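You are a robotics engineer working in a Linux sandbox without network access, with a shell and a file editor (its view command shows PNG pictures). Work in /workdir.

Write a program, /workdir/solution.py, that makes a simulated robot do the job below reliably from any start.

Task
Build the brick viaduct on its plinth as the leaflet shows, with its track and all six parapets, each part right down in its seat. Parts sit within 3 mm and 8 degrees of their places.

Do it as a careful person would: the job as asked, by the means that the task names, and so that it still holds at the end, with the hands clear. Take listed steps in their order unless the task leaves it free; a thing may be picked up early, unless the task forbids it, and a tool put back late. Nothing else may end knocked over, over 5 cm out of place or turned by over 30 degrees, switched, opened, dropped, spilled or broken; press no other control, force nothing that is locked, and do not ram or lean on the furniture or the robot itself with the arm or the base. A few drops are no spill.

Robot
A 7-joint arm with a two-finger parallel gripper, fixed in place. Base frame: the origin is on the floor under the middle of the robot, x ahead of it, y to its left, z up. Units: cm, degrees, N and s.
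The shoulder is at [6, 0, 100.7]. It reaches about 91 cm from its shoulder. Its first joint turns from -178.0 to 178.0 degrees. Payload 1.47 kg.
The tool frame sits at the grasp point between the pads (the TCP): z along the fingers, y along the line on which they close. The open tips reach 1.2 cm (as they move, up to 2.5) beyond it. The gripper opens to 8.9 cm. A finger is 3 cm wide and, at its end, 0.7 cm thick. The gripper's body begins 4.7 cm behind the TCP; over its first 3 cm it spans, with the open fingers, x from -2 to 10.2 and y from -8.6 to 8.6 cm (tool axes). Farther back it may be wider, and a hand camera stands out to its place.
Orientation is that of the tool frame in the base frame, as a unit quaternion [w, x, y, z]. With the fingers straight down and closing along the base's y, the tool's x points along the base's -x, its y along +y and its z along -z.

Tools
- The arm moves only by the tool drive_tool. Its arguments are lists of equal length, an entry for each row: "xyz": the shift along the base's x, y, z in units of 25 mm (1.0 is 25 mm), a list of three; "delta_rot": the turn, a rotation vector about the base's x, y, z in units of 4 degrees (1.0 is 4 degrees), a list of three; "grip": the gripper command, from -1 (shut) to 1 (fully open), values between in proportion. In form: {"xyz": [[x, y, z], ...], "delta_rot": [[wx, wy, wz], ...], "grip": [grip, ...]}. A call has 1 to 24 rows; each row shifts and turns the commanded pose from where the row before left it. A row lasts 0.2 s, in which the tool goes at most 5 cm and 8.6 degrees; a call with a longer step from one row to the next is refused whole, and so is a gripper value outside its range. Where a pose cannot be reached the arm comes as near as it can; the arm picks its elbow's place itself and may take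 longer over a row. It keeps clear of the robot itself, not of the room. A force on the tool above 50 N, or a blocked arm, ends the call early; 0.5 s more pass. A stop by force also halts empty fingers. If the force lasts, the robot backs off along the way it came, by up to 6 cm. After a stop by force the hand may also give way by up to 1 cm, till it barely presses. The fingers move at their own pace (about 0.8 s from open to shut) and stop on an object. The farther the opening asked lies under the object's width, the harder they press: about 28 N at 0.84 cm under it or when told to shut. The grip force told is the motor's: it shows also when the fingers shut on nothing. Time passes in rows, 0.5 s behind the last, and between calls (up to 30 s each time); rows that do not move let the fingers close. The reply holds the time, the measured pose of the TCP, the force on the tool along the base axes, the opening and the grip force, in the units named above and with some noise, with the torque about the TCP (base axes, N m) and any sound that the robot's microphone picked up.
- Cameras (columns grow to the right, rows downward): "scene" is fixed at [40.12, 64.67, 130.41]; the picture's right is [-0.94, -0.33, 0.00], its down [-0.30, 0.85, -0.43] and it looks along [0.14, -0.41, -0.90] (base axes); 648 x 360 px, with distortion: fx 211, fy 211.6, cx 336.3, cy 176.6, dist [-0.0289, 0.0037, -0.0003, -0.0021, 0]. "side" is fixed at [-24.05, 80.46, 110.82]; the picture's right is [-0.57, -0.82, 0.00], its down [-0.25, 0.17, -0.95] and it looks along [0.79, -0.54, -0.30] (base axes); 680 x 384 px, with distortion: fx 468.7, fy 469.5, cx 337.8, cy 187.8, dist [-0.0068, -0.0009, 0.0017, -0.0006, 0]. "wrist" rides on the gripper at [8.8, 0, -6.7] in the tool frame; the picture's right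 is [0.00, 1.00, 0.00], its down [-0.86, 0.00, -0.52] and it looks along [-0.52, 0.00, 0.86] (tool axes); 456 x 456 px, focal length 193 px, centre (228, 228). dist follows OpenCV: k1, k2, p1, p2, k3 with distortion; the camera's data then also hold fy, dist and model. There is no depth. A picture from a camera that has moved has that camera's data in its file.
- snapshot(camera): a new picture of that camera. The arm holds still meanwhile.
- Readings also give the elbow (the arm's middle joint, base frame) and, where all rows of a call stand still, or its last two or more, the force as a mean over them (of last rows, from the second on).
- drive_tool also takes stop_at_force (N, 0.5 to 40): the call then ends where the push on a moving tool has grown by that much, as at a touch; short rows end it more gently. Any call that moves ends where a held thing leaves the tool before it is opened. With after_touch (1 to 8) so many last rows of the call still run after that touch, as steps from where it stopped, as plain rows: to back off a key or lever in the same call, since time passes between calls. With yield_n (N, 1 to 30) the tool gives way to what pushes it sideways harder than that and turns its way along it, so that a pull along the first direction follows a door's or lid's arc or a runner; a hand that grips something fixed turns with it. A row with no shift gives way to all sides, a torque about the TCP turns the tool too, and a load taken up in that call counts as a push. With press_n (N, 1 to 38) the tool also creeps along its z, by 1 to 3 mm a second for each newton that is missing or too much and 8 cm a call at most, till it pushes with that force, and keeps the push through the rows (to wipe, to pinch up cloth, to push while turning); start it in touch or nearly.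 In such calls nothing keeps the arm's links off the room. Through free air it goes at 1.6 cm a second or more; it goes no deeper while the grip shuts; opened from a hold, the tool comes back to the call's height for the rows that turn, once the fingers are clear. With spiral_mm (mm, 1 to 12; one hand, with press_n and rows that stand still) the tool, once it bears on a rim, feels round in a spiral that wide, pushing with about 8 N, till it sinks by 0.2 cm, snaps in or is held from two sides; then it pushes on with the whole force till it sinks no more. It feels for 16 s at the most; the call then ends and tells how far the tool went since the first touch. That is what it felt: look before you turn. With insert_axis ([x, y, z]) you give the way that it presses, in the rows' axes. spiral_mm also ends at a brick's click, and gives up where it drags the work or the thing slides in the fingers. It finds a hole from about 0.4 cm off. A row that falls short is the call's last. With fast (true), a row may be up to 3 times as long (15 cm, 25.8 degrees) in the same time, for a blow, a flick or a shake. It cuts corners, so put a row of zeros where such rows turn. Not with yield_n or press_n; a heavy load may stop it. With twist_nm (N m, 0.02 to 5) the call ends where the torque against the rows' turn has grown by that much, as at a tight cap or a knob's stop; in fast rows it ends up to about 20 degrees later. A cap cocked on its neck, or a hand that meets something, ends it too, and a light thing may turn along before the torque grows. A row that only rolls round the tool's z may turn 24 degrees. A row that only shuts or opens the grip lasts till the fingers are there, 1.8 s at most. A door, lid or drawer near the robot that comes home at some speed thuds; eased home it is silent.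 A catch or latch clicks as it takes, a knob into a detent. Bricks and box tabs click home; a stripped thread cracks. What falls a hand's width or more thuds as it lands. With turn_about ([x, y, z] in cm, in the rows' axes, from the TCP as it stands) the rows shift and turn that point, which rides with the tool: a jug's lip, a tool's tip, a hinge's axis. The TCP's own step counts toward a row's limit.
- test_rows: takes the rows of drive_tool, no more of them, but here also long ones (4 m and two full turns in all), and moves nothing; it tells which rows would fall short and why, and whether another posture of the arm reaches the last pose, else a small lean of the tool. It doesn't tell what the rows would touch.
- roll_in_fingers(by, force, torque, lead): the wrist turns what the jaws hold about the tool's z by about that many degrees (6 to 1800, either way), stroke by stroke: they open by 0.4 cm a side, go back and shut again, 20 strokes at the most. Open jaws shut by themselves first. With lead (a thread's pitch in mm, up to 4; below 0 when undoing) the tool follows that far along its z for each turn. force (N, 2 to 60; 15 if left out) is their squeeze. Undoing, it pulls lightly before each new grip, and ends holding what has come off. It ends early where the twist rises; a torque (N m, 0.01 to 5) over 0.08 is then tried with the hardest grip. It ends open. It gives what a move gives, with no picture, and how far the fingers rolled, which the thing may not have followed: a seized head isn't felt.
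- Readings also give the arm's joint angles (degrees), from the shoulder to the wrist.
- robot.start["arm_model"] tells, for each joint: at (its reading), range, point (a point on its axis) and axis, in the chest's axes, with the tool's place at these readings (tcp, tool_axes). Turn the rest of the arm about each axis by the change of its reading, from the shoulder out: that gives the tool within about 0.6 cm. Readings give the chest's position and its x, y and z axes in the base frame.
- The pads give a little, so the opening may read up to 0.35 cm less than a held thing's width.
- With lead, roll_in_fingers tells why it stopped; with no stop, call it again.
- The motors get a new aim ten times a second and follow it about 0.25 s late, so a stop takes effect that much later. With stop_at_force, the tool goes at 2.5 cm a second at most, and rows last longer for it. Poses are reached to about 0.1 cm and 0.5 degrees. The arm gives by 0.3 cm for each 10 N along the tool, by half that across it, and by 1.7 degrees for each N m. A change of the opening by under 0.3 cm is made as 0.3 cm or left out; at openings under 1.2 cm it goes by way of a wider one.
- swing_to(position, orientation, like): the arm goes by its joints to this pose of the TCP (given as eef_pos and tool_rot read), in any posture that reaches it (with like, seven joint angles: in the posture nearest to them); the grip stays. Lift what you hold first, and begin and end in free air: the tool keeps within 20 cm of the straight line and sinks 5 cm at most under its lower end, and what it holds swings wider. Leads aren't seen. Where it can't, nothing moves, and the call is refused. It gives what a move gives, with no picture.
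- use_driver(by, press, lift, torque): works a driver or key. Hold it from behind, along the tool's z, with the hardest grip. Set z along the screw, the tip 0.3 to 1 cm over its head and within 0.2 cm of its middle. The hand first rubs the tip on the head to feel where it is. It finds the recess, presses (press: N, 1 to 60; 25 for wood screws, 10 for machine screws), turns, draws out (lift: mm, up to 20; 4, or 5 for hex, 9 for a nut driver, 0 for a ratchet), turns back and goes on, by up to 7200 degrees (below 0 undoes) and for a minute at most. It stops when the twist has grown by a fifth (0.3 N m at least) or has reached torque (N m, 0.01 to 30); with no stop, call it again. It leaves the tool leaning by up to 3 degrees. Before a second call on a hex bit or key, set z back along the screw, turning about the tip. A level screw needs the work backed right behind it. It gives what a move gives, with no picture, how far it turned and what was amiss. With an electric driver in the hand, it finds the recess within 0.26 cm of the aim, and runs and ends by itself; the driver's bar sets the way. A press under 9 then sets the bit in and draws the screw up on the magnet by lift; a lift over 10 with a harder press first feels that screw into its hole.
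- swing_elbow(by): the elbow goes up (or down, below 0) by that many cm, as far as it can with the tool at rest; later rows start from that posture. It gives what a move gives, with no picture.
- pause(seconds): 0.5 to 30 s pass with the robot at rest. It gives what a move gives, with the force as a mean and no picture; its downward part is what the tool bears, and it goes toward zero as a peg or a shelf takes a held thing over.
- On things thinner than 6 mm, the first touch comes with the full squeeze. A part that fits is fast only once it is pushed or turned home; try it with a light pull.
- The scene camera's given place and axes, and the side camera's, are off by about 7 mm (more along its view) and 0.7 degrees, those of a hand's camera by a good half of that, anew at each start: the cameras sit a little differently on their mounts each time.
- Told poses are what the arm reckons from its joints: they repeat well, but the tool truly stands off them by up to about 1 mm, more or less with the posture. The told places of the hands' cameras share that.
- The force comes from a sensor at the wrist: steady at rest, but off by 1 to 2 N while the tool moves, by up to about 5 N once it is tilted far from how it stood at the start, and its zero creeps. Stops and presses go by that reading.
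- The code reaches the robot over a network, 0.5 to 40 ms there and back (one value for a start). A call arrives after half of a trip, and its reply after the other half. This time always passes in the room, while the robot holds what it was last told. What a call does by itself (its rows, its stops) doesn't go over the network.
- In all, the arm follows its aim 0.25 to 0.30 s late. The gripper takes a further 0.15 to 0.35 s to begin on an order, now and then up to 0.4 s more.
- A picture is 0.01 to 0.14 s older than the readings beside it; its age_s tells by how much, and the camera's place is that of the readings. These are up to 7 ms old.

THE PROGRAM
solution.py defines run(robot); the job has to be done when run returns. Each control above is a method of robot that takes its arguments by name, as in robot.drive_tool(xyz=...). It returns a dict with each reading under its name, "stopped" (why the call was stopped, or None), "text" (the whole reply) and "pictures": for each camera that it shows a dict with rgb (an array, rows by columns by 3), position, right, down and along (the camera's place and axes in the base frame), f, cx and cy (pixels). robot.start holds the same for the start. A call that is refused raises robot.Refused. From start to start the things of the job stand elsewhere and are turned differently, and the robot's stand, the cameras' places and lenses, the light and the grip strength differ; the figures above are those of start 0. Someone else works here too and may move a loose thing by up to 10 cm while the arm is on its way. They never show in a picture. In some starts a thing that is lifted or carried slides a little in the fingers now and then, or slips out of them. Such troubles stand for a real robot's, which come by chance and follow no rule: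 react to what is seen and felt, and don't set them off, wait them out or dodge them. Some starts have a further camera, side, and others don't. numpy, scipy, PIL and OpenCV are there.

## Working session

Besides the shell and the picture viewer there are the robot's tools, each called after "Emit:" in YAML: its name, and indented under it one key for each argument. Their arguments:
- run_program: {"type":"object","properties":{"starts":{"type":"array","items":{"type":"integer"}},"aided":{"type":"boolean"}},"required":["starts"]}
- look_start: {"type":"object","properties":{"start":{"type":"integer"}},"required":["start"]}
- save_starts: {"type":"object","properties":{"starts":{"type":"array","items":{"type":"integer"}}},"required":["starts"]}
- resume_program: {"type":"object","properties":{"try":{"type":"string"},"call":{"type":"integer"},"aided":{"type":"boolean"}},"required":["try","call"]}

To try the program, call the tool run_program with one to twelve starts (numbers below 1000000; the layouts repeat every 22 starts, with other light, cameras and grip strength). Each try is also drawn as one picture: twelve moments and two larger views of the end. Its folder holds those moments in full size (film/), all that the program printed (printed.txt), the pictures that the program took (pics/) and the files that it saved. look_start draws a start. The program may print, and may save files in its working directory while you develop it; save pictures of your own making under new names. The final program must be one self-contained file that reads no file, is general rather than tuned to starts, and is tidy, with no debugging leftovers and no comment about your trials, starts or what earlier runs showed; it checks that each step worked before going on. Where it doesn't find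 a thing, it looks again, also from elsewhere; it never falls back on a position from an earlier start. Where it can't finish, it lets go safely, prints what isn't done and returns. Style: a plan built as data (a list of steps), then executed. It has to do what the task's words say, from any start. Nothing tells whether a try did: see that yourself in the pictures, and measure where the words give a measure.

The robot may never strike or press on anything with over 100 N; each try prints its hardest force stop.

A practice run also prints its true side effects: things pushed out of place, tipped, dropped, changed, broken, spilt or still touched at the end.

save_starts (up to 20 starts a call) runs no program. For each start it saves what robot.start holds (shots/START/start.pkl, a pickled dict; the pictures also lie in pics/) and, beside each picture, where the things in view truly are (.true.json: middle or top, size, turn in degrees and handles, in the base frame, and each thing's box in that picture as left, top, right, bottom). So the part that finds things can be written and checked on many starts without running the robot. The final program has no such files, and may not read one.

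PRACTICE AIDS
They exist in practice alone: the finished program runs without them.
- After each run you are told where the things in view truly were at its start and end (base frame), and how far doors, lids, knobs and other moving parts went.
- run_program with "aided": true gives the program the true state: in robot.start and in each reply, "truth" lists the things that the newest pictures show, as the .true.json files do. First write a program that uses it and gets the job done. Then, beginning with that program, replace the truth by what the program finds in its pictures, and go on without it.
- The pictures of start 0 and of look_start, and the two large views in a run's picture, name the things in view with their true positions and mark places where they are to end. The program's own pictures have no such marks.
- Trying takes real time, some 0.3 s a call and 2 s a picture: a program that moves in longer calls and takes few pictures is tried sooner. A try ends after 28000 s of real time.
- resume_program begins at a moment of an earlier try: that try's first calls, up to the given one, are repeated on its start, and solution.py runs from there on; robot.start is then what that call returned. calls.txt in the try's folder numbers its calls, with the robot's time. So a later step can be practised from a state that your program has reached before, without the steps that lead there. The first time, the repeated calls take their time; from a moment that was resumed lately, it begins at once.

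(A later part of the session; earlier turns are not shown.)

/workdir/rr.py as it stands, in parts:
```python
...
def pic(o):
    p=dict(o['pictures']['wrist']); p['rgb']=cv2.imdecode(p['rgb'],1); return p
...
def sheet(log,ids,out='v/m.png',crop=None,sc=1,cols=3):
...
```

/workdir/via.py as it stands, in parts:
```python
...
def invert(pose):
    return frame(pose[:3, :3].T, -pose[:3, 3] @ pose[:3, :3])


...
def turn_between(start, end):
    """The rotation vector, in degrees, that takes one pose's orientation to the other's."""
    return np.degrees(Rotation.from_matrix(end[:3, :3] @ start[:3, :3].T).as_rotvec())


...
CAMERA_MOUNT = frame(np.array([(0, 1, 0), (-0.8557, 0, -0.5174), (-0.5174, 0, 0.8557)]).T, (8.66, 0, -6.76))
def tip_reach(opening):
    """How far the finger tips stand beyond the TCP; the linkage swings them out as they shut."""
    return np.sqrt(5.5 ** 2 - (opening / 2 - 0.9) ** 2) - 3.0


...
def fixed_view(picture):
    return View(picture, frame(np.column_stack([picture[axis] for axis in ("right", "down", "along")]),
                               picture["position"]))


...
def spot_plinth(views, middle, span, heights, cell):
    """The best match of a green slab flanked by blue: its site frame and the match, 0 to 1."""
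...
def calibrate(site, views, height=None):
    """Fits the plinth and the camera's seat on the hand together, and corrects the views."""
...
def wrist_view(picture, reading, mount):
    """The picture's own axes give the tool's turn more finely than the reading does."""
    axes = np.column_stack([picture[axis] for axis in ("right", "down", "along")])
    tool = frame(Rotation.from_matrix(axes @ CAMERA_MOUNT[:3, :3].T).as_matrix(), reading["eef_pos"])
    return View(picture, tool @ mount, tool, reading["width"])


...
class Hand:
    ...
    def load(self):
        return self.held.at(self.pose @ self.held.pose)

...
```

```bash
cd /workdir && cat src/d_view.py | sed -n 1,245p
```

```text
# ------------------------------------------------------------------------------------ pictures

def read_map(image, pixels):
    pixels = pixels.astype(np.float32)
    return cv2.remap(image, pixels[..., 0], pixels[..., 1], cv2.INTER_CUBIC, borderMode=cv2.BORDER_REPLICATE)


class View:
    """A picture with its camera, and the maps that the searches read."""

    def __init__(self, picture, camera, tool=None, opening=OPEN):
        rgb = np.ascontiguousarray(picture["rgb"])
        self.camera, self.tool = camera, tool
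        self.lens = np.array([(picture["f"], 0, picture["cx"] - 0.5),
                              (0, picture.get("fy", picture["f"]), picture["cy"] - 0.5), (0, 0, 1)])
        if picture.get("dist") is not None:
            rgb = cv2.undistort(rgb, self.lens, np.asarray(picture["dist"], float))
        self.height, self.width = rgb.shape[:2]
        smooth = cv2.GaussianBlur(rgb.astype(np.float32), (0, 0), 0.6)
        self.tone = np.sqrt(smooth + 8)
        logs = np.log(cv2.GaussianBlur(smooth, (0, 0), 0.5) + 2)
        self.chroma = (logs[..., 0] - logs[..., 1]) + 1j * (logs[..., 1] - logs[..., 2])
        self.trust = np.clip((smooth[..., 1] - 12) / 30, 0, 1)
        slope = (cv2.Sobel(self.tone, -1, 1, 0) + 1j * cv2.Sobel(self.tone, -1, 0, 1)) / 8
        grain = (slope ** 2).sum(2) / ((np.abs(slope) ** 2).sum(2) + 0.3 ** 2)
        self.grain = cv2.GaussianBlur(grain.real, (0, 0), 0.8) + 1j * cv2.GaussianBlur(grain.imag, (0, 0), 0.8)
        self.free = np.zeros(rgb.shape[:2], np.uint8)
        self.free[4:-4, 4:-4] = 1
        if tool is not None:
            self._mask_hand(opening)

    def _mask_hand(self, opening):
        boxes = finger_boxes(opening)
        boxes[:, 0, 2] = np.maximum(boxes[:, 0, 2], -6)
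        for corners in box_corners(boxes):
            self.fill(self.free, apply(self.tool, corners), 0)
        self.free[int(self.lens[1, 2] + 0.7 * self.lens[1, 1]):] = 0
        self.free = cv2.erode(self.free, np.ones((5, 5)))

    @property
    def eye(self):
        return self.camera[:3, 3]

    def projection(self):
        return self.lens @ invert(self.camera)[:3]

    def project(self, points):
        rays = apply(self.projection(), points)
        return rays[..., :2] / np.maximum(rays[..., 2:], 1e-3), rays[..., 2]

    def pixels_under(self, poses, points):
        """Rows and columns of the points at each of the poses; what is out of view lands on the rim."""
        matrices = (self.projection() @ poses).astype(np.float32)
        rays = matrices[:, :, :3] @ points.T.astype(np.float32) + matrices[:, :, 3:]
        pixels = rays[:, :2] / np.maximum(rays[:, 2:], 1e-3) + 0.5
        return pixels[:, 1].clip(0, self.height - 1).astype(int), pixels[:, 0].clip(0, self.width - 1).astype(int)

    def at(self, image, points):
        return image[self.pixels_under(np.eye(4)[None], points)][0]

    def shows(self, points):
        return self.at(self.free, points) > 0

    def fill(self, image, corners, value):
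        pixels, depth = self.project(corners)
        if depth.min() > 1:
            cv2.fillConvexPoly(image, cv2.convexHull(np.int32(pixels * 8 + 0.5)), int(value), cv2.LINE_8, 3)

    def flatten(self, image, plane, size):
        """The image as it lies on a plane, whose pose is scaled to take cells to places."""
        return cv2.warpPerspective(image, self.projection() @ plane[:, (0, 1, 3)], size,
                                   flags=cv2.INTER_LINEAR | cv2.WARP_INVERSE_MAP)

    def unhidden(self, body, points, others):
        """Which points, given in the body's frame, show in the picture."""
        world = apply(body.pose, points)
        seen = self.shows(world)
        for other in [body] + self.in_front(body, others):
            back = invert(other.pose)
            seen[seen] = ~hidden(other.shape.boxes, apply(back, world[seen]), apply(back, self.eye))
        return seen

    def in_front(self, body, others):
        """The others that may hide some of the body."""
        middle, reach = body.middle, np.linalg.norm(body.shape.size) / 2
        line, near = self.eye - middle, []
        for other in others:
            offset = other.middle - middle
            off_line = offset - line * np.clip(offset @ line / (line @ line), 0, 1)
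            if np.linalg.norm(off_line) < reach + np.linalg.norm(other.shape.size) / 2:
                near.append(other)
        return near

    def edges_of(self, body, others=(), outline=False):
        """The body's edge points that show, and the normal to each edge in the picture."""
        points, along, out = body.shape.edges.transpose(1, 0, 2)
        seen = self.unhidden(body, points + 0.02 * out, others)
        if outline:
            to_eye = unit(apply(invert(body.pose), self.eye) - points)
            seen &= np.abs((out * to_eye).sum(1)) < np.abs((np.cross(out, along) * to_eye).sum(1))
        points, along = points[seen], along[seen]
        run = self.project(apply(body.pose, points + 0.01 * along))[0] - self.project(apply(body.pose, points))[0]
        return points, unit(run)[:, ::-1] * (-1, 1), np.linalg.norm(run, axis=1) * 100

    def find_edges(self, image, pixels, normals, radius):
        """How far along each normal the nearest clear step in the image lies, and how clear it is."""
        steps = np.arange(-radius - 1, radius + 1.01, 0.5)
        lines = pixels[:, None] + steps[:, None] * normals[:, None]
        sideways = normals[:, None, ::-1] * (-1.5, 1.5)
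        profile = sum(read_map(image, lines + side * sideways) for side in (-1, 0, 1)) / 3
        profile = profile.reshape(*lines.shape[:2], -1)
        slope, steps = np.linalg.norm(profile[:, 2:] - profile[:, :-2], axis=2), steps[1:-1]
        before, here, after = slope[:, :-2], slope[:, 1:-1], slope[:, 2:]
        merit = ((here >= after) & (here > before)) * np.minimum(here, 0.8) * np.exp(-1.4 * (steps[1:-1] / radius) ** 2)
        pick = np.arange(len(pixels)), merit.argmax(1)
        before, here, after = before[pick], here[pick], after[pick]
        offset = steps[pick[1] + 1] + 0.25 * (before - after) / np.minimum(before - 2 * here + after, -1e-6)
        found = merit[pick] > 0
        return np.where(found, offset, 0), found * np.clip((here - 0.1) / 0.4, 0, 1)


def fixed_view(picture):
    return View(picture, frame(np.column_stack([picture[axis] for axis in ("right", "down", "along")]),
                               picture["position"]))


def edge_equations(view, body, others, radius, image=None):
    """Weighted normal equations' rows for a small motion of the body, in the base frame."""
    points, normals, _ = view.edges_of(body, others, outline=image is not None)
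    if not len(points):
        return np.zeros((0, 3)), np.zeros((0, 3)), np.zeros(0), np.zeros(0)
    world = apply(body.pose, points)
    pixels, depth = view.project(world)
    offset, clear = view.find_edges(view.tone if image is None else image, pixels, normals, radius)
    rows = view.projection()[:, :3]
    pull = (normals @ rows[:2] - (normals * pixels).sum(1)[:, None] * rows[2]) / depth[:, None]
    return world, pull, offset, clear


def twist(step):
    return shift(step[:3]) @ spin(np.degrees(step[3:]))


FREE = (1, 1, 1, 15, 15, 15)
LEVEL = (1, 1, 0.005, 0.05, 0.05, 15)


def fit_edges(body, views, others=(), slack=FREE, axes=np.eye(3), radii=(3, 2, 2, 1.5, 1.5)):
    """Draws the body's edges onto those in the pictures.

    slack tells how far (cm and degrees, along and about the axes) it is expected to be off.
    Returns the body and the share of its visible edges that the pictures bear out.
    """
    basis = np.kron(np.eye(2), axes)
    prior = basis @ np.diag(1 / np.r_[slack[:3], np.radians(slack[3:])] ** 2) @ basis.T
    moved, support = np.zeros(6), 0.0
    for radius in radii:
        world, pull, offset, clear = map(np.concatenate, zip(*(edge_equations(v, body, others, radius) for v in views)))
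        if len(world) < 8:
            return body, 0.0
        rows = np.hstack([pull, np.cross(world - body.middle, pull)])
        step = np.zeros(6)
        for _ in range(3):
            weight = clear / (1 + ((offset - rows @ step) * 3 / radius) ** 2)
            step = np.linalg.solve((rows.T * weight) @ rows + prior, rows.T @ (weight * offset) - prior @ moved)
        moved += step
        body = body.at(about(body.middle, twist(step)) @ body.pose)
        support = np.mean(np.minimum(2 * clear, 1) * np.exp(-((offset - rows @ step) / 0.9) ** 2))
    return body, support


def green_of(view):
    lean = view.chroma.imag - view.chroma.real
    return np.clip((lean - 0.25) / 0.25, 0, 1) * (view.chroma.real < 0.14) * view.free


def spot_plinth(views, middle, span, heights, cell):
    """The best match of a green slab flanked by blue: its site frame and the match, 0 to 1."""
    size = int(2 * span / cell)
    across = np.arange(-int(22 / cell), int(22 / cell) + 1) * cell
    colours = [np.dstack([green_of(v), (v.chroma.real + v.chroma.imag < 0.03) * v.free, v.free])
               .astype(np.float32) for v in views]
    best = (-1, None)
    for height in heights:
        plane = shift(middle[0] - span, middle[1] - span, height) @ np.diag([cell, cell, 1, 1])
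        total = sum(view.flatten(image, plane, (size, size)) for view, image in zip(views, colours))
        green, blue = (total[..., i] / np.maximum(total[..., 2], 1) for i in (0, 1))
        for yaw in np.radians(np.arange(0, 180, 3)):
            u = np.abs(across * np.cos(yaw) + across[:, None] * np.sin(yaw))
            v = np.abs(across[:, None] * np.cos(yaw) - across * np.sin(yaw))
            slab, flanks = (u < 17.8) & (v < 5), (u < 18) & (v > 6.5) & (v < 10)
            border = (u < 20.5) & (v < 8) & ~slab
            match = (cv2.filter2D(green, -1, slab / slab.sum() - border / border.sum(), borderType=0)
                     + 0.5 * cv2.filter2D(blue, -1, flanks / flanks.sum(), borderType=0)) / 1.3
            _, score, _, (column, row) = cv2.minMaxLoc(match)
            if score > best[0]:
                best = (score, shift(apply(plane, np.array([column, row, -2.2]))) @ spin(Z, np.degrees(yaw)))
    score, site = best
    return (site if site[:2, 1] @ site[:2, 3] > 0 else site @ spin(Z, 180)), score


def calibrate(site, views, height=None):
    """Fits the plinth and the camera's seat on the hand together, and corrects the views."""
    if height is not None:
        site = shift(0, 0, height - site[2, 3]) @ site
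    lawns = [cv2.GaussianBlur(3 * green_of(view).astype(np.float32), (0, 0), 1) for view in views]
    prior = np.diag(1 / np.array([3, 3, 3 if height is None else 1e-4, 1e-5, 1e-5, 0.1] + [0.5] * 3 + [0.01] * 3) ** 2)
    moved = np.zeros(12)
    for radius in (14, 10, 7, 5, 4, 3, 2, 2, 1.5, 1.5):
        parts = []
        for view, lawn in zip(views, lawns):
            rough = radius > 3
            world, pull, offset, clear = edge_equations(
                view, Body(LAWN if rough else PLINTH, site), (), radius, lawn if rough else None)
            turn = view.camera[:3, :3]
            parts.append((np.hstack([pull, np.cross(world - site[:3, 3], pull),
                                     -pull @ turn, -np.cross(world - view.eye, pull) @ turn]), offset, clear))
        rows, offset, clear = map(np.concatenate, zip(*parts))
        step = np.zeros(12)
        for _ in range(4):
            weight = clear / (1 + ((offset - rows @ step) * 3 / radius) ** 2)
            step = np.linalg.solve((rows.T * weight) @ rows + prior, rows.T @ (weight * offset) - prior @ moved)
        moved += step
        site = about(site[:3, 3], twist(step[:6])) @ site
        for view in views:
            view.camera = view.camera @ twist(step[6:])
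    support = np.mean(np.minimum(2 * clear, 1) * np.exp(-((offset - rows @ step) / 0.9) ** 2))
    return site, invert(views[0].tool) @ views[0].camera, support


def pose_of(reading):
    w, x, y, z = reading["tool_rot"]
    return frame(Rotation.from_quat([x, y, z, w]).as_matrix(), reading["eef_pos"])


def wrist_view(picture, reading, mount):
    """The picture's own axes give the tool's turn more finely than the reading does."""
    axes = np.column_stack([picture[axis] for axis in ("right", "down", "along")])
    tool = frame(Rotation.from_matrix(axes @ CAMERA_MOUNT[:3, :3].T).as_matrix(), reading["eef_pos"])
    return View(picture, tool @ mount, tool, reading["width"])
```

```bash
cd /workdir && cat > q33.py <<'E'
from via import *
import rr,sys,time
np.set_printoptions(precision=2,suppress=True)
st,log=rr.load(sys.argv[1])
def d(s): return (s[:3,3],round(float(np.degrees(np.arctan2(s[1,0],s[0,0]))),1))
for name in ('scene','side'):
    if name in st['pictures']:
        s,m=spot_plinth([fixed_view(st['pictures'][name])], (40, 0), 75, range(65, 92, 3), 1.25); print(name,d(s),m)
        if name=='scene': g=s
V=[wrist_view(rr.pic(log[i][2]),log[i-1][2],CAMERA_MOUNT) for i in (2,4,6)]
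site,match=spot_plinth(V,g[:2,3],32,g[2,3]+np.arange(-8,6,1.0),0.6); print(d(site),match)
s,mount,sup=calibrate(site,V); print(d(s),sup,mount[:3,3])
rr.sheet(log,[2,4,6],sc=0.8,cols=3)
im=cv2.imread('v/m.png'); sc=cv2.resize(st['pictures']['scene']['rgb'][...,::-1],(im.shape[1],im.shape[1]*360//648)); cv2.imwrite('v/m.png',np.vstack([im,sc]))
E
python q33.py 038_start351
```

```text
scene (array([ 57.5, -10. ,  68.8]), -87.0) 0.8450330495834351
side (array([51.25,  5.  , 77.8 ]), -90.0) 0.7811405658721924
(array([54.9,  3.6, 71.6]), -90.0) 0.6925623416900635
(array([56.23,  2.19, 71.02]), -89.4) 0.7014777084651471 [ 7.29  1.36 -2.77]
```

View /workdir/v/m.png

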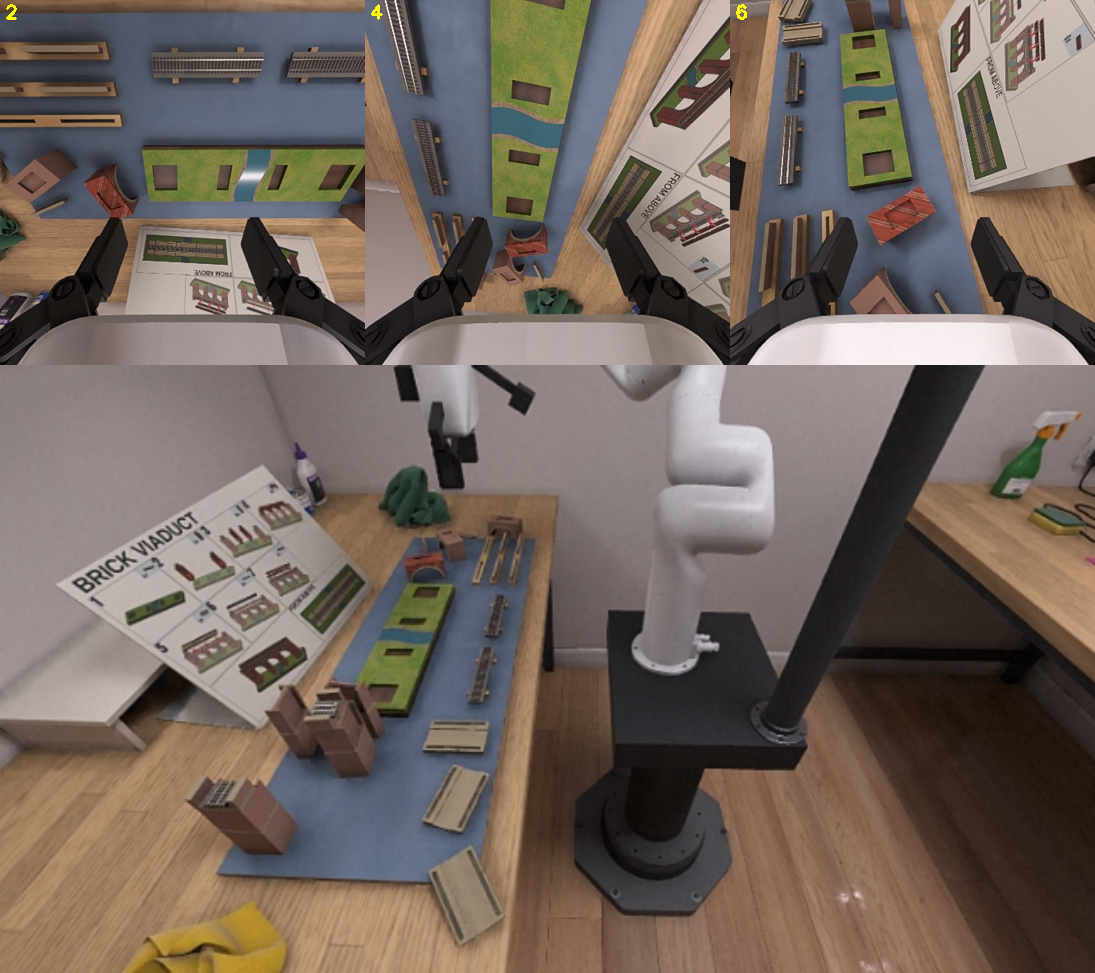

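```bash
cd /workdir && ls shots | tr '\n' ' '; ls shots/100 shots/100/pics; ls runs/038_start351/pics | head; du -sh runs/038_start350/rec.pkl; df -h /workdir | tail -1; cat rr.py; python - <<'E'
import json; print(json.dumps(json.load(open('/workdir/shots/100/pics/000_scene.true.json')))[:900])
E
```

```text
0 1 10 100 101 102 103 104 105 106 107 108 109 11 110 111 112 113 114 115 116 117 118 119 12 120 121 122 123 124 125 126 127 128 129 13 130 131 132 133 134 135 136 137 138 139 14 15 16 17 18 19 2 20 21 22 23 24 25 3 4 44 45 5 6 7 8 9 shots/100:
pics
start.pkl

shots/100/pics:
000_scene.json
000_scene.png
000_scene.true.json
000_side.json
000_side.png
000_side.true.json
000_wrist.json
000_wrist.png
000_wrist.true.json
000_scene.json
000_scene.png
000_side.json
000_side.png
000_wrist.json
000_wrist.png
003_wrist.json
003_wrist.png
006_wrist.json
006_wrist.png
81M	runs/038_start350/rec.pkl
/dev/vda        252G   17G   65G  21% /
"""read a recorded run: python rr.py run a b   prints calls; import for load()"""
import sys,pickle,glob,numpy as np,cv2
def load(run):
    d='/workdir/runs/'+run; start,log=pickle.load(open(d+'/rec.pkl','rb')); return start,[None]+log
def pic(o):
    p=dict(o['pictures']['wrist']); p['rgb']=cv2.imdecode(p['rgb'],1); return p
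def show(log,a,b):
    for i in range(a,b+1):
        n,k,o=log[i]
        if isinstance(o,str): print(i,n,'REFUSED',o[:80]); continue
        if n=='snapshot': print(i,n); continue
        s=''
        if n=='drive_tool': s='d%s n%d g%.2f %s'%(np.round(np.sum(k['xyz'],0)*2.5,2).tolist(),len(k['xyz']),(k['grip'][0]+1)/2*8.89,k.get('stop_at_force',''))
        print(i,n[:5],s,'t%.0f'%o['t'],o['eef_pos'],'w',o['width'],o['grip_force'],'F',o['wrist_force'],(o['stopped'] or '')[:30],o.get('sound',''))
def sheet(log,ids,out='v/m.png',crop=None,sc=1,cols=3):
    ims=[]
    for i in ids:
        while log[i][0]!='snapshot': i+=1
        im=pic(log[i][2])['rgb'][...,::-1]
        if crop: im=im[crop[1]:crop[3],crop[0]:crop[2]]
        im=cv2.resize(np.ascontiguousarray(im),None,fx=sc,fy=sc,interpolation=cv2.INTER_CUBIC); cv2.putText(im,str(i),(5,18),0,0.6,(0,255,255),2); ims.append(im)
    while len(ims)%cols: ims.append(0*ims[0])
    cv2.imwrite(out,np.vstack([np.hstack(ims[i:i+cols]) for i in range(0,len(ims),cols)]))
if __name__=='__main__':
    start,log=load(sys.argv[1])
    for r in sys.argv[2:]: show(log,*map(int,r.split('-'))); print()
{"time_s": 0.0, "things": [{"name": "viaduct abutment", "centre": [39.0, 37.9, 81.6], "size": [4.0, 5.2, 12.9], "yaw": -54.0, "tilt": 0, "foot_top_z": [75.2, 88.1], "box": [300, 234, 326, 264]}, {"name": "viaduct pier", "centre": [32.5, 44.7, 80.6], "size": [2.0, 4.9, 10.9], "yaw": -137.0, "tilt": 0, "foot_top_z": [75.2, 86.1], "box": [308, 274, 321, 305]}, {"name": "viaduct track", "centre": [38.9, 16.3, 76.3], "size": [13.5, 2.5, 0.8], "yaw": -45.0, "tilt": 0, "foot_top_z": [75.9, 76.7], "box": [360, 180, 374, 222]}, {"name": "viaduct abutment", "centre": [38.9, 47.4, 81.6], "size": [4.0, 5.2, 12.9], "yaw": -45.0, "tilt": 0, "foot_top_z":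 [75.2, 88.1], "box": [269, 265, 301, 294]}, {"name": "viaduct pier", "centre": [45.5, 43.2, 80.6], "size": [2.0, 4.9, 10.9], "yaw": -140.0, "tilt": 0, "foot_top_z": [75.2, 86.1], "box": [272, 231, 289, 264]}, {"name": "viaduct track", "centre": [50.9,
```

```bash
cd /workdir && cat > q34.py <<'E'
"""first guesses against the true site"""
from via import *
import glob,pickle,json,os,sys,time
from PIL import Image
np.set_printoptions(precision=1,suppress=True)
def starts():
    site={}
    for d in sorted(glob.glob('runs/03[5-8]_*')):
        n=int(d.split('start')[1]); p=pickle.load(open(d+'/states.pkl','rb'))[1]
        if p: site[n%22]=p[min(p)]['site']
    out={}
    for d in glob.glob('shots/*'): out[int(d[6:])]=d
    for d in sorted(glob.glob('runs/03[5-9]_*')): out[int(d.split('start')[1])]=d
    for n,d in sorted(out.items()):
        P={}
        for c in ('scene','side','wrist'):
            f=f'{d}/pics/000_{c}'
            if d.startswith('shots'): P=pickle.load(open(d+'/start.pkl','rb'))['pictures']; break
            if os.path.exists(f+'.png'): P[c]=dict(json.load(open(f+'.json')),rgb=np.array(Image.open(f+'.png').convert('RGB')))
        yield n,P,site[n%22]
def err(s,t):
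    l=invert(t)@s; return np.r_[l[:3,3],np.degrees(np.arctan2(l[1,0],l[0,0]))]
if __name__=='__main__':
    for n,P,t in starts():
        if n%2!=int(sys.argv[1]): continue
        V={c:fixed_view(P[c]) for c in ('scene','side') if c in P}; o=[]
        for k in [[c] for c in V]+[list(V)]*(len(V)>1):
            s,m=spot_plinth([V[c] for c in k],(40,0),75,range(65,92,3),1.25); o.append('%s %s %.2f'%('+'.join(k),err(s,t),m))
        print(n,' | '.join(o),flush=True)
E
cat runs/038_start351/pics/000_scene.json | head -c 600; echo; python q34.py 0 > o1.txt & python q34.py 1 > o2.txt; wait; sort -n o1.txt o2.txt | sed 's/  */ /g' | cut -c1-130
```

```text
{"position": [22.02, 64.4, 130.63], "right": [-0.9996, -0.0273, 0.0], "down": [-0.0187, 0.6841, -0.7291], "along": [0.0199, -0.7288, -0.6844], "f": 265.1, "cx": 336.3, "cy": 176.6, "fy": 265.8, "dist": [-0.0289, 0.0037, -0.0003, -0.0021, 0], "model": "radial", "age_s": 0.048}
0 scene [-3.7 0.9 2.6 0.1] 0.96 | side [10.4 2.7 -3.4 3.1] 0.71 | scene+side [-1.1 -0. -0.4 0.1] 0.83
1 scene [-1.5 -1.3 -0.5 -0. ] 0.98 | side [ 0.3 0.5 -0.5 -0. ] 0.92 | scene+side [-5. -1.3 2.5 -0. ] 0.86
2 scene [-3. -0.3 2.6 -0.1] 0.97 | side [-4.7 -3.8 2.6 -0.1] 0.85 | scene+side [-1.2 -0.3 -0.4 -0.1] 0.85
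3 scene [-0.8 1.8 -0.4 0. ] 0.86 | side [-8.3 -2. 2.6 0. ] 0.84 | scene+side [-0.8 0.5 -0.4 0. ] 0.81
4 scene [-0.9 -0.6 -0.4 -0.1] 0.95 | side [-0. 0.3 -0.4 -0.1] 0.78 | scene+side [-3.6 0.3 2.6 -0.1] 0.85
5 scene [ 1.1 -0.5 -0.4 0.1] 0.93 | side [ 3.8 0.3 -0.4 3.1] 0.77 | scene+side [ 1.1 -0.5 -0.4 0.1] 0.79
6 scene [-1. 0.6 2.6 0. ] 0.94 | side [ 7.9 4.1 -3.4 0. ] 0.78 | scene+side [ 0.8 0.6 -0.4 0. ] 0.83
7 scene [-0.1 -0.2 2.7 -0. ] 0.96 | side [ 7. 1.6 -3.3 -0. ] 0.76 | scene+side [-1. -1.1 -0.3 -0. ] 0.80
8 scene [-0.7 0.5 -0.4 -3. ] 0.89 | side [-0.7 -0.8 -0.4 -0. ] 0.77 | scene+side [-0.7 0.5 -0.4 -0. ] 0.83
9 scene [ 1.7 -5.1 2.6 0.1] 0.90 | side [-0.9 -0.7 -0.4 0.1] 0.83 | scene+side [-0.1 -1.6 -0.4 0.1] 0.82
10 scene [ 3.2 -2.9 2.5 -0. ] 0.81 | side [ 8.5 2.4 -3.5 -0. ] 0.77 | scene+side [ 1.4 0.6 -0.5 -0. ] 0.72
11 scene [-0.4 -0.5 -0.4 0. ] 0.97 | side [-0.4 -0.5 -0.4 0. ] 0.86 | scene+side [-0.4 -0.5 -0.4 0. ] 0.92
12 scene [-3.3 2.1 2.6 -0. ] 0.97 | side [ 2.9 -4.1 2.6 -0. ] 0.82 | scene+side [-1.5 0.3 -0.4 -0. ] 0.83
13 scene [-0.9 1.1 2.6 -0. ] 0.94 | side [13.2 1.1 -3.4 6. ] 0.64 | scene+side [ 2.6 1.1 -0.4 -0. ] 0.71
14 scene [-3.2 0.5 2.6 0. ] 0.87 | side [-3.2 -2. 2.6 3. ] 0.79 | scene+side [ 0.5 1.7 -0.4 0. ] 0.79
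15 scene [ 1.2 -2.4 2.6 -0. ] 0.86 | side [ 0.3 0.3 -0.4 -0. ] 0.85 | scene+side [ 0.3 0.3 -0.4 -0. ] 0.84
16 scene [-1.5 1.2 2.6 -0. ] 0.94 | side [-5.9 -5. 2.6 -0. ] 0.82 | scene+side [ 0.2 -0.6 -0.4 -0. ] 0.84
17 scene [ 2.3 -4.1 2.6 -0. ] 0.89 | side [-6.6 -4.1 2.6 -0. ] 0.85 | scene+side [ 0.5 -0.6 -0.4 -0. ] 0.85
18 scene [-3.1 -1.5 5.6 0.1] 0.95 | side [ 4.8 1.1 -0.4 3.1] 0.67 | scene+side [-2.2 -0.7 2.6 0.1] 0.77
19 scene [ 0.8 -1.8 -0.4 0.1] 0.84 | side [ 0.8 -1.8 -0.4 0.1] 0.83 | scene+side [ 0.8 -1.8 -0.4 0.1] 0.83
20 scene [ 0.6 -0.6 -0.4 -0.1] 0.94 | side [-5.6 -5. 2.6 -0.1] 0.81 | scene+side [ 0.6 -0.6 -0.4 -0.1] 0.87
21 scene [ 0.4 -0.7 -0.3 3.1] 0.89 | side [ 1.7 0.6 -0.3 3.1] 0.81 | scene+side [-3.3 -1.9 2.7 3.1] 0.82
22 scene [-3.7 -0.9 2.6 0.1] 0.91 | side [-5.5 -2.7 2.6 0.1] 0.78 | scene+side [-1.1 -0. -0.4 0.1] 0.80
23 scene [ 0.3 -1.3 -0.5 -0. ] 0.84 | side [-6.8 -3. 2.5 -0. ] 0.89 | scene+side [-0.6 -0.4 -0.5 -0. ] 0.81
24 scene [-2.1 -1.2 2.6 -0.1] 0.94 | side [-0.3 -1.2 -0.4 -0.1] 0.86 | scene+side [-0.3 -1.2 -0.4 -0.1] 0.88
25 scene [-2. -0.7 -0.4 3. ] 0.89 | side [-4.5 -2. 2.6 0. ] 0.88 | scene+side [-4.5 -3.2 2.6 0. ] 0.85
44 scene [-1.1 -0. -0.4 0.1] 0.97 | side [-2.8 -1.8 -0.4 0.1] 0.77 | scene+side [-2. -0.9 -0.4 0.1] 0.74
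45 scene [-3.3 -1.3 2.5 -0. ] 0.96 | side [ 0.3 -1.3 -0.5 -0. ] 0.88 | scene+side [-0.6 -0.4 -0.5 -0. ] 0.86
100 scene [ 2. 0.3 -0.4 -0. ] 0.92 | side [ 2.9 -4.1 2.6 -3. ] 0.74 | scene+side [ 0.3 0.3 -0.4 -0. ] 0.79
101 scene [-0. -1.6 2.6 -0. ] 0.86 | side [-6.2 -6. 2.6 -0. ] 0.77 | scene+side [53. 10.8 5.6 21. ] 0.58
102 scene [ 0.5 -0.8 -0.4 3. ] 0.95 | side [-3.2 -3.3 2.6 3. ] 0.87 | scene+side [ 0.5 -0.8 -0.4 3. ] 0.88
103 scene [-3.3 -1.5 2.6 -0. ] 0.91 | side [-2.4 -2.4 -0.4 -0. ] 0.83 | scene+side [-1.5 -1.5 -0.4 -0. ] 0.84
104 scene [-3.3 -0.6 2.6 -0. ] 0.97 | side [-5.1 -4.1 2.6 3. ] 0.79 | scene+side [-0.6 0.3 -0.4 -0. ] 0.82
105 scene [-1.3 1.2 2.6 -0. ] 0.92 | side [-3.9 -3.2 2.6 -0. ] 0.86 | scene+side [ 1.4 0.3 -0.4 -0. ] 0.85
106 scene [-3.1 -1.5 2.6 0.1] 0.94 | side [ 0.4 -1.5 -0.4 0.1] 0.68 | scene+side [-0.5 -0.7 -0.4 0.1] 0.79
107 scene [-0.1 -0.9 -0.4 0.1] 0.91 | side [-6.3 -1.8 2.6 0.1] 0.82 | scene+side [-4.5 -1.8 2.6 0.1] 0.84
108 scene [-2.1 2.1 5.6 -0.1] 0.95 | side [-4.7 -2.3 2.6 -0.1] 0.89 | scene+side [-0.3 0.3 -0.4 -0.1] 0.83
109 scene [ 1.7 -0.7 2.7 0.1] 0.91 | side [-5.8 -3.2 2.7 3.1] 0.82 | scene+side [ 0.4 -0.7 -0.3 3.1] 0.82
110 scene [ 6. -8.8 5.6 0.1] 0.67 | side [ 0.7 -0. -0.4 0.1] 0.73 | scene+side [ 1.6 0.9 -0.4 0.1] 0.60
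111 scene [ 1.1 -2.1 -0.5 -0. ] 0.81 | side [-1.5 -1.3 -0.5 -0. ] 0.84 | scene+side [ 0.3 -1.3 -0.5 -0. ] 0.79
112 scene [-1.2 -0.3 -0.4 -0.1] 0.93 | side [-3. -2. -0.4 -0.1] 0.84 | scene+side [ 5. 0.6 -3.4 -0.1] 0.81
113 scene [ 0.5 -0.7 -3.4 0. ] 0.84 | side [-0.8 -0.7 -0.4 -3. ] 0.83 | scene+side [-0.8 -2. -0.4 0. ] 0.77
114 scene [ 0.9 -0.6 -0.4 -0.1] 0.84 | side [-8. -0.6 2.6 -0.1] 0.57 | scene+side [ 0.9 -0.6 -0.4 -0.1] 0.70
115 scene [-2.4 -2.3 2.6 0.1] 0.91 | side [ 1.1 -0.5 -0.4 0.1] 0.71 | scene+side [-4.2 -2.3 2.6 0.1] 0.77
116 scene [-0.1 -2.1 -0.4 0. ] 0.88 | side [ 6.1 4.1 -3.4 0. ] 0.76 | scene+side [ 0.8 -4.7 2.6 0. ] 0.70
117 scene [-1. 0.7 2.7 -0. ] 0.91 | side [ 5.2 -0.2 -3.3 -0. ] 0.75 | scene+side [ 3.5 -0.2 -3.3 -0. ] 0.78
118 scene [-2. 0.5 -0.4 -0. ] 0.88 | side [ 4.3 -5.8 2.6 -0. ] 0.75 | scene+side [ 0.5 -0.8 -0.4 -0. ] 0.76
119 scene [ 1.7 -3.3 2.6 0.1] 0.91 | side [ 0.8 -0.7 -0.4 0.1] 0.82 | scene+side [ 0.8 -0.7 -0.4 0.1] 0.79
120 scene [ 1.4 -4.7 2.5 -0. ] 0.81 | side [-1.2 -0.3 -0.5 -0. ] 0.78 | scene+side [-1.2 -0.3 -0.5 -0. ] 0.79
121 scene [-0.4 1.3 2.6 0. ] 0.93 | side [-5.7 -2.3 2.6 3. ] 0.84 | scene+side [ 0.5 0.4 -0.4 0. ] 0.84
122 scene [-2.4 1.2 2.6 -0. ] 0.94 | side [-4.1 -2.3 2.6 -0. ] 0.85 | scene+side [ 0.3 0.3 -0.4 -0. ] 0.87
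123 scene [ 0.9 -4.2 2.6 -0. ] 0.78 | side [-3.6 -1.6 2.6 -0. ] 0.81 | scene+side [-0. 0.2 -0.4 -0. ] 0.70
124 scene [-5.7 -2. 5.6 0. ] 0.87 | side [-3.2 -3.3 -0.4 0. ] 0.83 | scene+side [ 5.5 1.7 -3.4 0. ] 0.75
125 scene [ 1.2 1.2 -0.4 -0. ] 0.93 | side [-7.7 -4.1 2.6 -0. ] 0.83 | scene+side [ 0.3 0.3 -0.4 -0. ] 0.80
126 scene [ 0.2 -0.6 -0.4 -0. ] 0.98 | side [-5.9 -5. 2.6 -0. ] 0.84 | scene+side [-0.6 -1.5 -0.4 -0. ] 0.85
127 scene [-2.2 -1.5 2.6 -0. ] 0.95 | side [-6.6 -4.1 2.6 -0. ] 0.81 | scene+side [-1.3 -0.6 -0.4 -0. ] 0.86
128 scene [-0.5 -0.7 -0.4 0.1] 0.93 | side [ 9.3 3.8 -3.4 3.1] 0.65 | scene+side [ 1.3 -0.6 -0.4 0.1] 0.69
129 scene [-2.8 -1.8 2.6 0.1] 0.96 | side [-5.4 -2.7 2.6 0.1] 0.79 | scene+side [-3.6 -2.7 2.6 0.1] 0.82
130 scene [ 1.4 -1.4 -0.4 -0.1] 0.82 | side [ 0.6 -0.6 -0.4 -0.1] 0.91 | scene+side [ 0.6 -0.6 -0.4 -0.1] 0.83
131 scene [ 0.4 -0.7 -0.3 3.1] 0.92 | side [ 0.4 -0.7 -0.3 3.1] 0.78 | scene+side [ 0.4 -0.7 -0.3 3.1] 0.85
132 scene [-1.1 1.8 2.6 0.1] 0.95 | side [-2. -0.9 -0.4 0.1] 0.77 | scene+side [ 5.1 0.9 -3.4 0.1] 0.79
133 scene [-3.3 0.5 2.5 -0. ] 0.93 | side [ 3.8 -8.3 5.5 -0. ] 0.79 | scene+side [-0.6 1.4 -0.5 -0. ] 0.76
134 scene [-3. -0.3 2.6 -0.1] 0.93 | side [ 2.3 -5.6 2.6 -0.1] 0.77 | scene+side [-0.3 0.6 -0.4 -0.1] 0.78
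135 scene [1.7 0.5 2.6 0. ] 0.88 | side [-0.8 -0.7 -0.4 0. ] 0.86 | scene+side [-0.8 0.5 -0.4 0. ] 0.82
136 scene [-2.7 -0.6 2.6 -0.1] 0.90 | side [-3.6 -3.2 2.6 2.9] 0.79 | scene+side [ 0.9 -0.6 -0.4 -0.1] 0.75
137 scene [-3.3 0.3 2.6 0.1] 0.93 | side [10. 1.2 -3.4 0.1] 0.74 | scene+side [ 0.2 0.3 -0.4 0.1] 0.81
138 scene [-1. 0.6 2.6 0. ] 0.92 | side [ 0.8 -3. -0.4 0. ] 0.81 | scene+side [-2.7 0.6 -3.4 0. ] 0.71
139 scene [-0.1 1.6 2.7 -0. ] 0.96 | side [ 0.8 -1.1 -0.3 -0. ] 0.78 | scene+side [ 6.1 0.7 -3.3 -0. ] 0.77
300 scene [-0.7 -0.8 -0.4 3. ] 0.91 | side [-4.5 -4.5 2.6 0. ] 0.82 | scene+side [-0.7 -0.8 -0.4 0. ] 0.84
301 scene [-0.6 1.2 -0.4 -0. ] 0.96 | side [-7.7 -4.1 2.6 -0. ] 0.92 | scene+side [ 2.9 1.2 -3.4 -0. ] 0.84
302 scene [-0.6 0.3 2.6 -0. ] 0.90 | side [-6.8 -4.1 2.6 -0. ] 0.78 | scene+side [ 0.2 -0.6 -0.4 -0. ] 0.81
303 scene [-0.4 -1.5 -0.4 -0. ] 0.82 | side [-5.7 -5. 2.6 -0. ] 0.79 | scene+side [-1.3 -0.6 -0.4 -0. ] 0.72
304 scene [-0.5 -0.7 2.6 0.1] 0.92 | side [ 8.4 2.9 -3.4 6.1] 0.74 | scene+side [ 2.2 0.2 -0.4 0.1] 0.79
305 scene [-2.8 -1.8 2.6 0.1] 0.98 | side [-0.1 -0.9 -0.4 0.1] 0.86 | scene+side [-0.1 -0.9 -0.4 0.1] 0.89
306 scene [ 1.4 -1.4 -0.4 -0.1] 0.79 | side [ 0.6 -0.6 -0.4 -0.1] 0.89 | scene+side [ 0.6 -0.6 -0.4 -0.1] 0.78
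307 scene [-0.8 0.6 -0.3 0.1] 0.89 | side [-12.1 -9.4 2.7 3.1] 0.67 | scene+side [-0.8 -0.7 -0.3 3.1] 0.65
308 scene [ 0.7 -0. -0.4 0.1] 0.91 | side [ 0.7 -0. -0.4 0.1] 0.84 | scene+side [ 0.7 -0. -0.4 0.1] 0.87
309 scene [-0.6 -0.4 -0.5 -0. ] 0.92 | side [-6.8 -3. 2.5 -0. ] 0.87 | scene+side [-0.6 -0.4 -0.5 -0. ] 0.87
310 scene [-0.3 -1.2 -0.4 -0.1] 0.97 | side [-4.7 -3.8 2.6 -0.1] 0.87 | scene+side [-0.3 -1.2 -0.4 -0.1] 0.89
311 scene [-0.8 -0.7 -0.4 3. ] 0.85 | side [-4.5 -2. 2.6 0. ] 0.87 | scene+side [ 0.5 -0.7 -0.4 0. ] 0.79
312 scene [ 0.9 1.2 -3.4 -0.1] 0.88 | side [-0. 0.3 -0.4 -0.1] 0.85 | scene+side [ 1.7 -1.5 -0.4 -0.1] 0.73
313 scene [ 0.2 0.3 -0.4 0.1] 0.89 | side [ 4.7 1.2 -3.4 0.1] 0.72 | scene+side [ 4.7 1.2 -3.4 0.1] 0.78
314 scene [-3.6 -2.1 2.6 0. ] 0.93 | side [ 7. 1.5 -3.4 0. ] 0.86 | scene+side [ 0.8 -1.2 -0.4 0. ] 0.85
315 scene [-0.1 -2. 2.7 -0. ] 0.78 | side [ 3.5 -0.2 -0.3 -0. ] 0.79 | scene+side [-0.1 -2. 2.7 -0. ] 0.68
316 scene [ 1.8 -3.3 2.6 -0. ] 0.87 | side [ 9.3 1.7 -3.4 -0. ] 0.63 | scene+side [ 0.5 -0.8 -0.4 -0. ] 0.72
317 scene [-1.8 0.2 2.6 0.1] 0.93 | side [ 2.6 -0.7 -0.4 0.1] 0.80 | scene+side [ 0.8 -0.7 -0.4 0.1] 0.81
318 scene [-1.2 -0.3 2.5 -0. ] 0.96 | side [ 1.4 -1.2 -0.5 -0. ] 0.79 | scene+side [ 1.4 -1.2 -0.5 -0. ] 0.79
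319 scene [ 0.5 0.4 -0.4 0. ] 0.93 | side [-4.8 -4.9 2.6 0. ] 0.84 | scene+side [ 0.5 0.4 -0.4 0. ] 0.80
320 scene [ 0.3 -3.2 -0.4 -0. ] 0.75 | side [-5. -3.2 2.6 -0. ] 0.85 | scene+side [ 1.2 -2.3 -0.4 -0. ] 0.75
321 scene [-0.9 -0.7 -0.4 -0. ] 0.95 | side [ 0.9 -0.7 -0.4 3. ] 0.71 | scene+side [-0.9 -0.7 -0.4 -0. ] 0.81
322 scene [-0.7 -0.8 -0.4 0. ] 0.90 | side [-5.7 -8.3 2.6 0. ] 0.67 | scene+side [-0.7 -2. -0.4 0. ] 0.76
323 scene [ 1.2 -4.1 2.6 -0. ] 0.76 | side [-1.5 -1.5 -0.4 -0. ] 0.78 | scene+side [-0.6 -0.6 -0.4 -0. ] 0.69
330 scene [ 0.7 -0. -0.4 0.1] 0.81 | side [-6.4 -1.8 2.6 3.1] 0.79 | scene+side [ 1.6 0.9 -0.4 3.1] 0.74
331 scene [ 0.3 -3. -0.5 -0. ] 0.81 | side [-4.2 -3.9 2.5 -0. ] 0.82 | scene+side [ 0.3 -3. -0.5 -0. ] 0.62
332 scene [-0.3 0.6 -0.4 -0.1] 0.87 | side [-3.8 -2.9 2.6 -0.1] 0.87 | scene+side [ 0.6 -0.3 -0.4 -0.1] 0.82
333 scene [ 1.7 0.5 -0.4 0. ] 0.90 | side [-5.8 -2. 2.6 3. ] 0.83 | scene+side [ 1.7 0.5 -0.4 0. ] 0.84
334 scene [-0. 0.3 -0.4 -0.1] 0.96 | side [ 1.7 0.3 -0.4 -0.1] 0.80 | scene+side [-0. 0.3 -0.4 -0.1] 0.85
335 scene [ 1.1 -2.3 2.6 0.1] 0.87 | side [10. 1.2 -3.4 3.1] 0.73 | scene+side [ 0.2 0.3 -0.4 0.1] 0.63
336 scene [-2.7 -1.2 2.6 0. ] 0.95 | side [ 6.1 0.6 -0.4 6. ] 0.60 | scene+side [-0.1 -0.3 -0.4 0. ] 0.67
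337 scene [-0.1 1.6 2.7 -0. ] 0.96 | side [-2.7 -2.9 2.7 3. ] 0.81 | scene+side [ 0.8 0.7 -0.3 -0. ] 0.79
338 scene [10.5 3. -6.4 3. ] 0.89 | side [15.5 3. -6.4 3. ] 0.77 | scene+side [ 8. 1.7 -3.4 3. ] 0.80
339 scene [ 2.6 -4.2 2.6 0.1] 0.87 | side [ 7.9 1.1 -3.4 0.1] 0.71 | scene+side [ 0.8 -0.7 -0.4 0.1] 0.71
340 scene [-0.4 0.6 2.5 -0. ] 0.98 | side [ 0.5 -2.1 -0.5 3. ] 0.79 | scene+side [ 7.6 1.5 -3.5 -0. ] 0.79
341 scene [-0.4 1.3 2.6 0. ] 0.95 | side [-4.8 -3.2 2.6 3. ] 0.83 | scene+side [ 0.5 0.4 -0.4 0. ] 0.85
350 scene [-1.2 -0.6 2.6 -0.1] 0.95 | side [ 0.6 -0.6 -0.4 -0.1] 0.89 | scene+side [ 0.6 -0.6 -0.4 -0.1] 0.90
351 scene [10.4 3.1 -6.3 3.1] 0.85 | side [-4.6 -3.2 2.7 0.1] 0.78 | scene+side [-4.6 -3.2 2.7 3.1] 0.80
353 scene [ 1.1 -5.7 2.5 -0. ] 0.85 | side [-4.2 -3.9 2.5 -0. ] 0.87 | scene+side [ 0.3 -1.3 -0.5 -0. ] 0.82
354 scene [ 2.3 -2. -0.4 -0.1] 0.86 | side [-8.3 -7.3 2.6 2.9] 0.72 | scene+side [ 1.5 -1.2 -0.4 -0.1] 0.68
355 scene [3. 0.5 2.6 0. ] 0.90 | side [-8.3 -4.5 2.6 3. ] 0.81 | scene+side [ 0.5 0.5 -0.4 0. ] 0.74
356 scene [-0. 0.3 2.6 -0.1] 0.93 | side [-4.5 -4.1 2.6 2.9] 0.81 | scene+side [ 0.9 -0.6 -0.4 -0.1] 0.84
357 scene [-0.6 -2.3 2.6 0.1] 0.88 | side [15.3 3. -3.4 6.1] 0.66 | scene+side [-0.6 -2.3 2.6 0.1] 0.73
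358 scene [-0.1 1.5 2.6 0. ] 0.95 | side [60.9 16.5 5.6 15. ] 0.60 | scene+side [ 0.8 0.6 -0.4 0. ] 0.65
359 scene [-1. 0.7 -0.3 -0. ] 0.93 | side [-7.1 -7.3 2.7 3. ] 0.67 | scene+side [-0.1 -0.2 -0.3 -0. ] 0.68
360 scene [ 0.5 -0.8 -0.4 3. ] 0.95 | side [13. 3. -3.4 3. ] 0.80 | scene+side [ 1.8 -0.8 2.6 3. ] 0.83
361 scene [ 0.8 -2.4 2.6 0.1] 0.88 | side [-5.4 -5.1 2.6 3.1] 0.71 | scene+side [ 1.7 0.2 -0.4 0.1] 0.69
362 scene [ 1.4 0.6 -0.5 -0. ] 0.90 | side [-6.5 -5.6 2.5 -0. ] 0.75 | scene+side [ 6.7 2.4 -3.5 -0. ] 0.77
```

```bash
cd /workdir && cat > q35.py <<'E'
from via import *
import glob,pickle,rr
np.set_printoptions(precision=2,suppress=True)
o=[]
for d in sorted(glob.glob('runs/03[6-8]_*')):
    p=pickle.load(open(d+'/states.pkl','rb'))[1]
    if not p: continue
    s=p[min(p)]; st,log=rr.load(d[5:]); i=next(i for i in range(1,30) if 'stop_at_force' in log[i][1])
    z0=log[i-1][2]['eef_pos'][2]-2.5-tip_reach(0)
    print(d[5:],'first z err %.2f'%(z0-s['site'][2,3]),'site z %.2f'%s['site'][2,3],(s['mount']-CAMERA_MOUNT)[:3,3],turn_between(CAMERA_MOUNT,s['mount']))
E
python q35.py
```

```text
036_start300 first z err -0.07 site z 75.21 [ 0.28 -0.29 -0.87] [ 0.14 -0.   -0.07]
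036_start301 first z err -0.39 site z 75.23 [-0.17 -0.22 -0.28] [ 0.48  0.11 -0.28]
036_start302 first z err -0.05 site z 75.21 [-0.07 -0.16  0.09] [0.04 0.07 0.21]
036_start303 first z err 0.01 site z 75.22 [ 0.02 -0.14  0.12] [ 0.05 -0.21  0.57]
036_start304 first z err -0.09 site z 75.22 [-0.05  0.07  0.15] [ 0.19 -0.07  0.2 ]
036_start305 first z err -0.07 site z 75.22 [-0.49 -0.09  0.53] [-0.18  0.16  0.48]
036_start306 first z err -0.21 site z 75.33 [-0.32 -0.02  0.19] [0.21 0.24 0.16]
036_start307 first z err -0.01 site z 75.13 [-0.21  0.09 -0.12] [0.17 0.41 0.35]
036_start308 first z err -0.12 site z 75.22 [ 0.26 -0.28 -0.5 ] [-0.48  0.25 -0.22]
036_start309 first z err -0.04 site z 75.15 [ 0.23  0.43 -0.12] [ 0.06 -0.27  0.09]
036_start310 first z err 0.20 site z 75.15 [-0.23 -0.07 -0.01] [-0.33 -0.29 -0.26]
036_start311 first z err -0.04 site z 75.29 [ 0.33 -0.01 -0.  ] [ 0.06 -0.16  0.51]
037_start330 first z err -0.03 site z 75.22 [-0.14 -0.37 -0.49] [ 0.1  -0.05  0.06]
037_start331 first z err -0.10 site z 75.23 [-0.13 -0.18 -0.05] [0.46 0.18 0.24]
037_start332 first z err -0.09 site z 75.27 [-0.1  -0.11  0.29] [-0.3  -0.23  0.13]
037_start333 first z err 0.00 site z 75.21 [-0.44 -0.03  0.57] [-0.08 -0.01 -0.53]
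037_start334 first z err 0.00 site z 75.23 [-0.74 -0.35  0.58] [ 0.32  0.32 -0.13]
037_start335 first z err -0.04 site z 75.21 [ 1.16 -0.2  -0.44] [ 0.41 -0.16  0.19]
037_start336 first z err -0.17 site z 75.23 [ 0.09  0.02 -0.29] [ 0.36 -0.07 -0.16]
037_start337 first z err -0.02 site z 75.19 [ 0.12  0.05 -0.37] [0.35 0.05 0.16]
037_start338 first z err 0.30 site z 75.19 [-0.37  0.14  0.46] [-0.31 -0.15  0.14]
037_start339 first z err -0.05 site z 75.18 [-0.64 -0.28  0.05] [ 0.39  0.07 -0.43]
037_start340 first z err -0.05 site z 75.21 [-0.01 -0.44 -0.69] [ 0.52  0.03 -0.13]
037_start341 first z err -0.02 site z 75.19 [ 0.44  0.14 -0.55] [ 0.08 -0.35  0.09]
038_start350 first z err 0.01 site z 75.18 [ 0.41 -0.24 -0.15] [-0.26 -0.13  0.28]
038_start353 first z err -0.01 site z 75.27 [0.01 0.13 0.1 ] [-0.53  0.16 -0.03]
038_start354 first z err -0.03 site z 75.23 [-0.04 -0.09 -0.09] [-0.22  0.07 -0.19]
038_start355 first z err -0.05 site z 75.20 [0.02 0.13 0.52] [-0.39 -0.17 -0.33]
038_start356 first z err -0.09 site z 75.20 [ 0.29 -0.09 -0.04] [-0.54 -0.11 -0.38]
038_start357 first z err -0.01 site z 75.18 [-0.09 -0.21  0.3 ] [-0.5   0.22 -0.19]
038_start358 first z err -0.04 site z 75.19 [-0.09  0.01 -0.09] [-0.01 -0.09  0.12]
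038_start359 first z err -0.01 site z 75.14 [-0.59  0.03  0.33] [ 0.54  0.13 -0.16]
038_start360 first z err 0.04 site z 75.21 [-0.19  0.02  0.08] [ 0.15 -0.1   0.02]
038_start361 first z err -0.01 site z 75.23 [ 0.27  0.11 -0.56] [ 0.17 -0.18  0.01]
038_start362 first z err -0.08 site z 75.25 [-0.25 -0.44  0.27] [-0.05  0.39  0.07]
```

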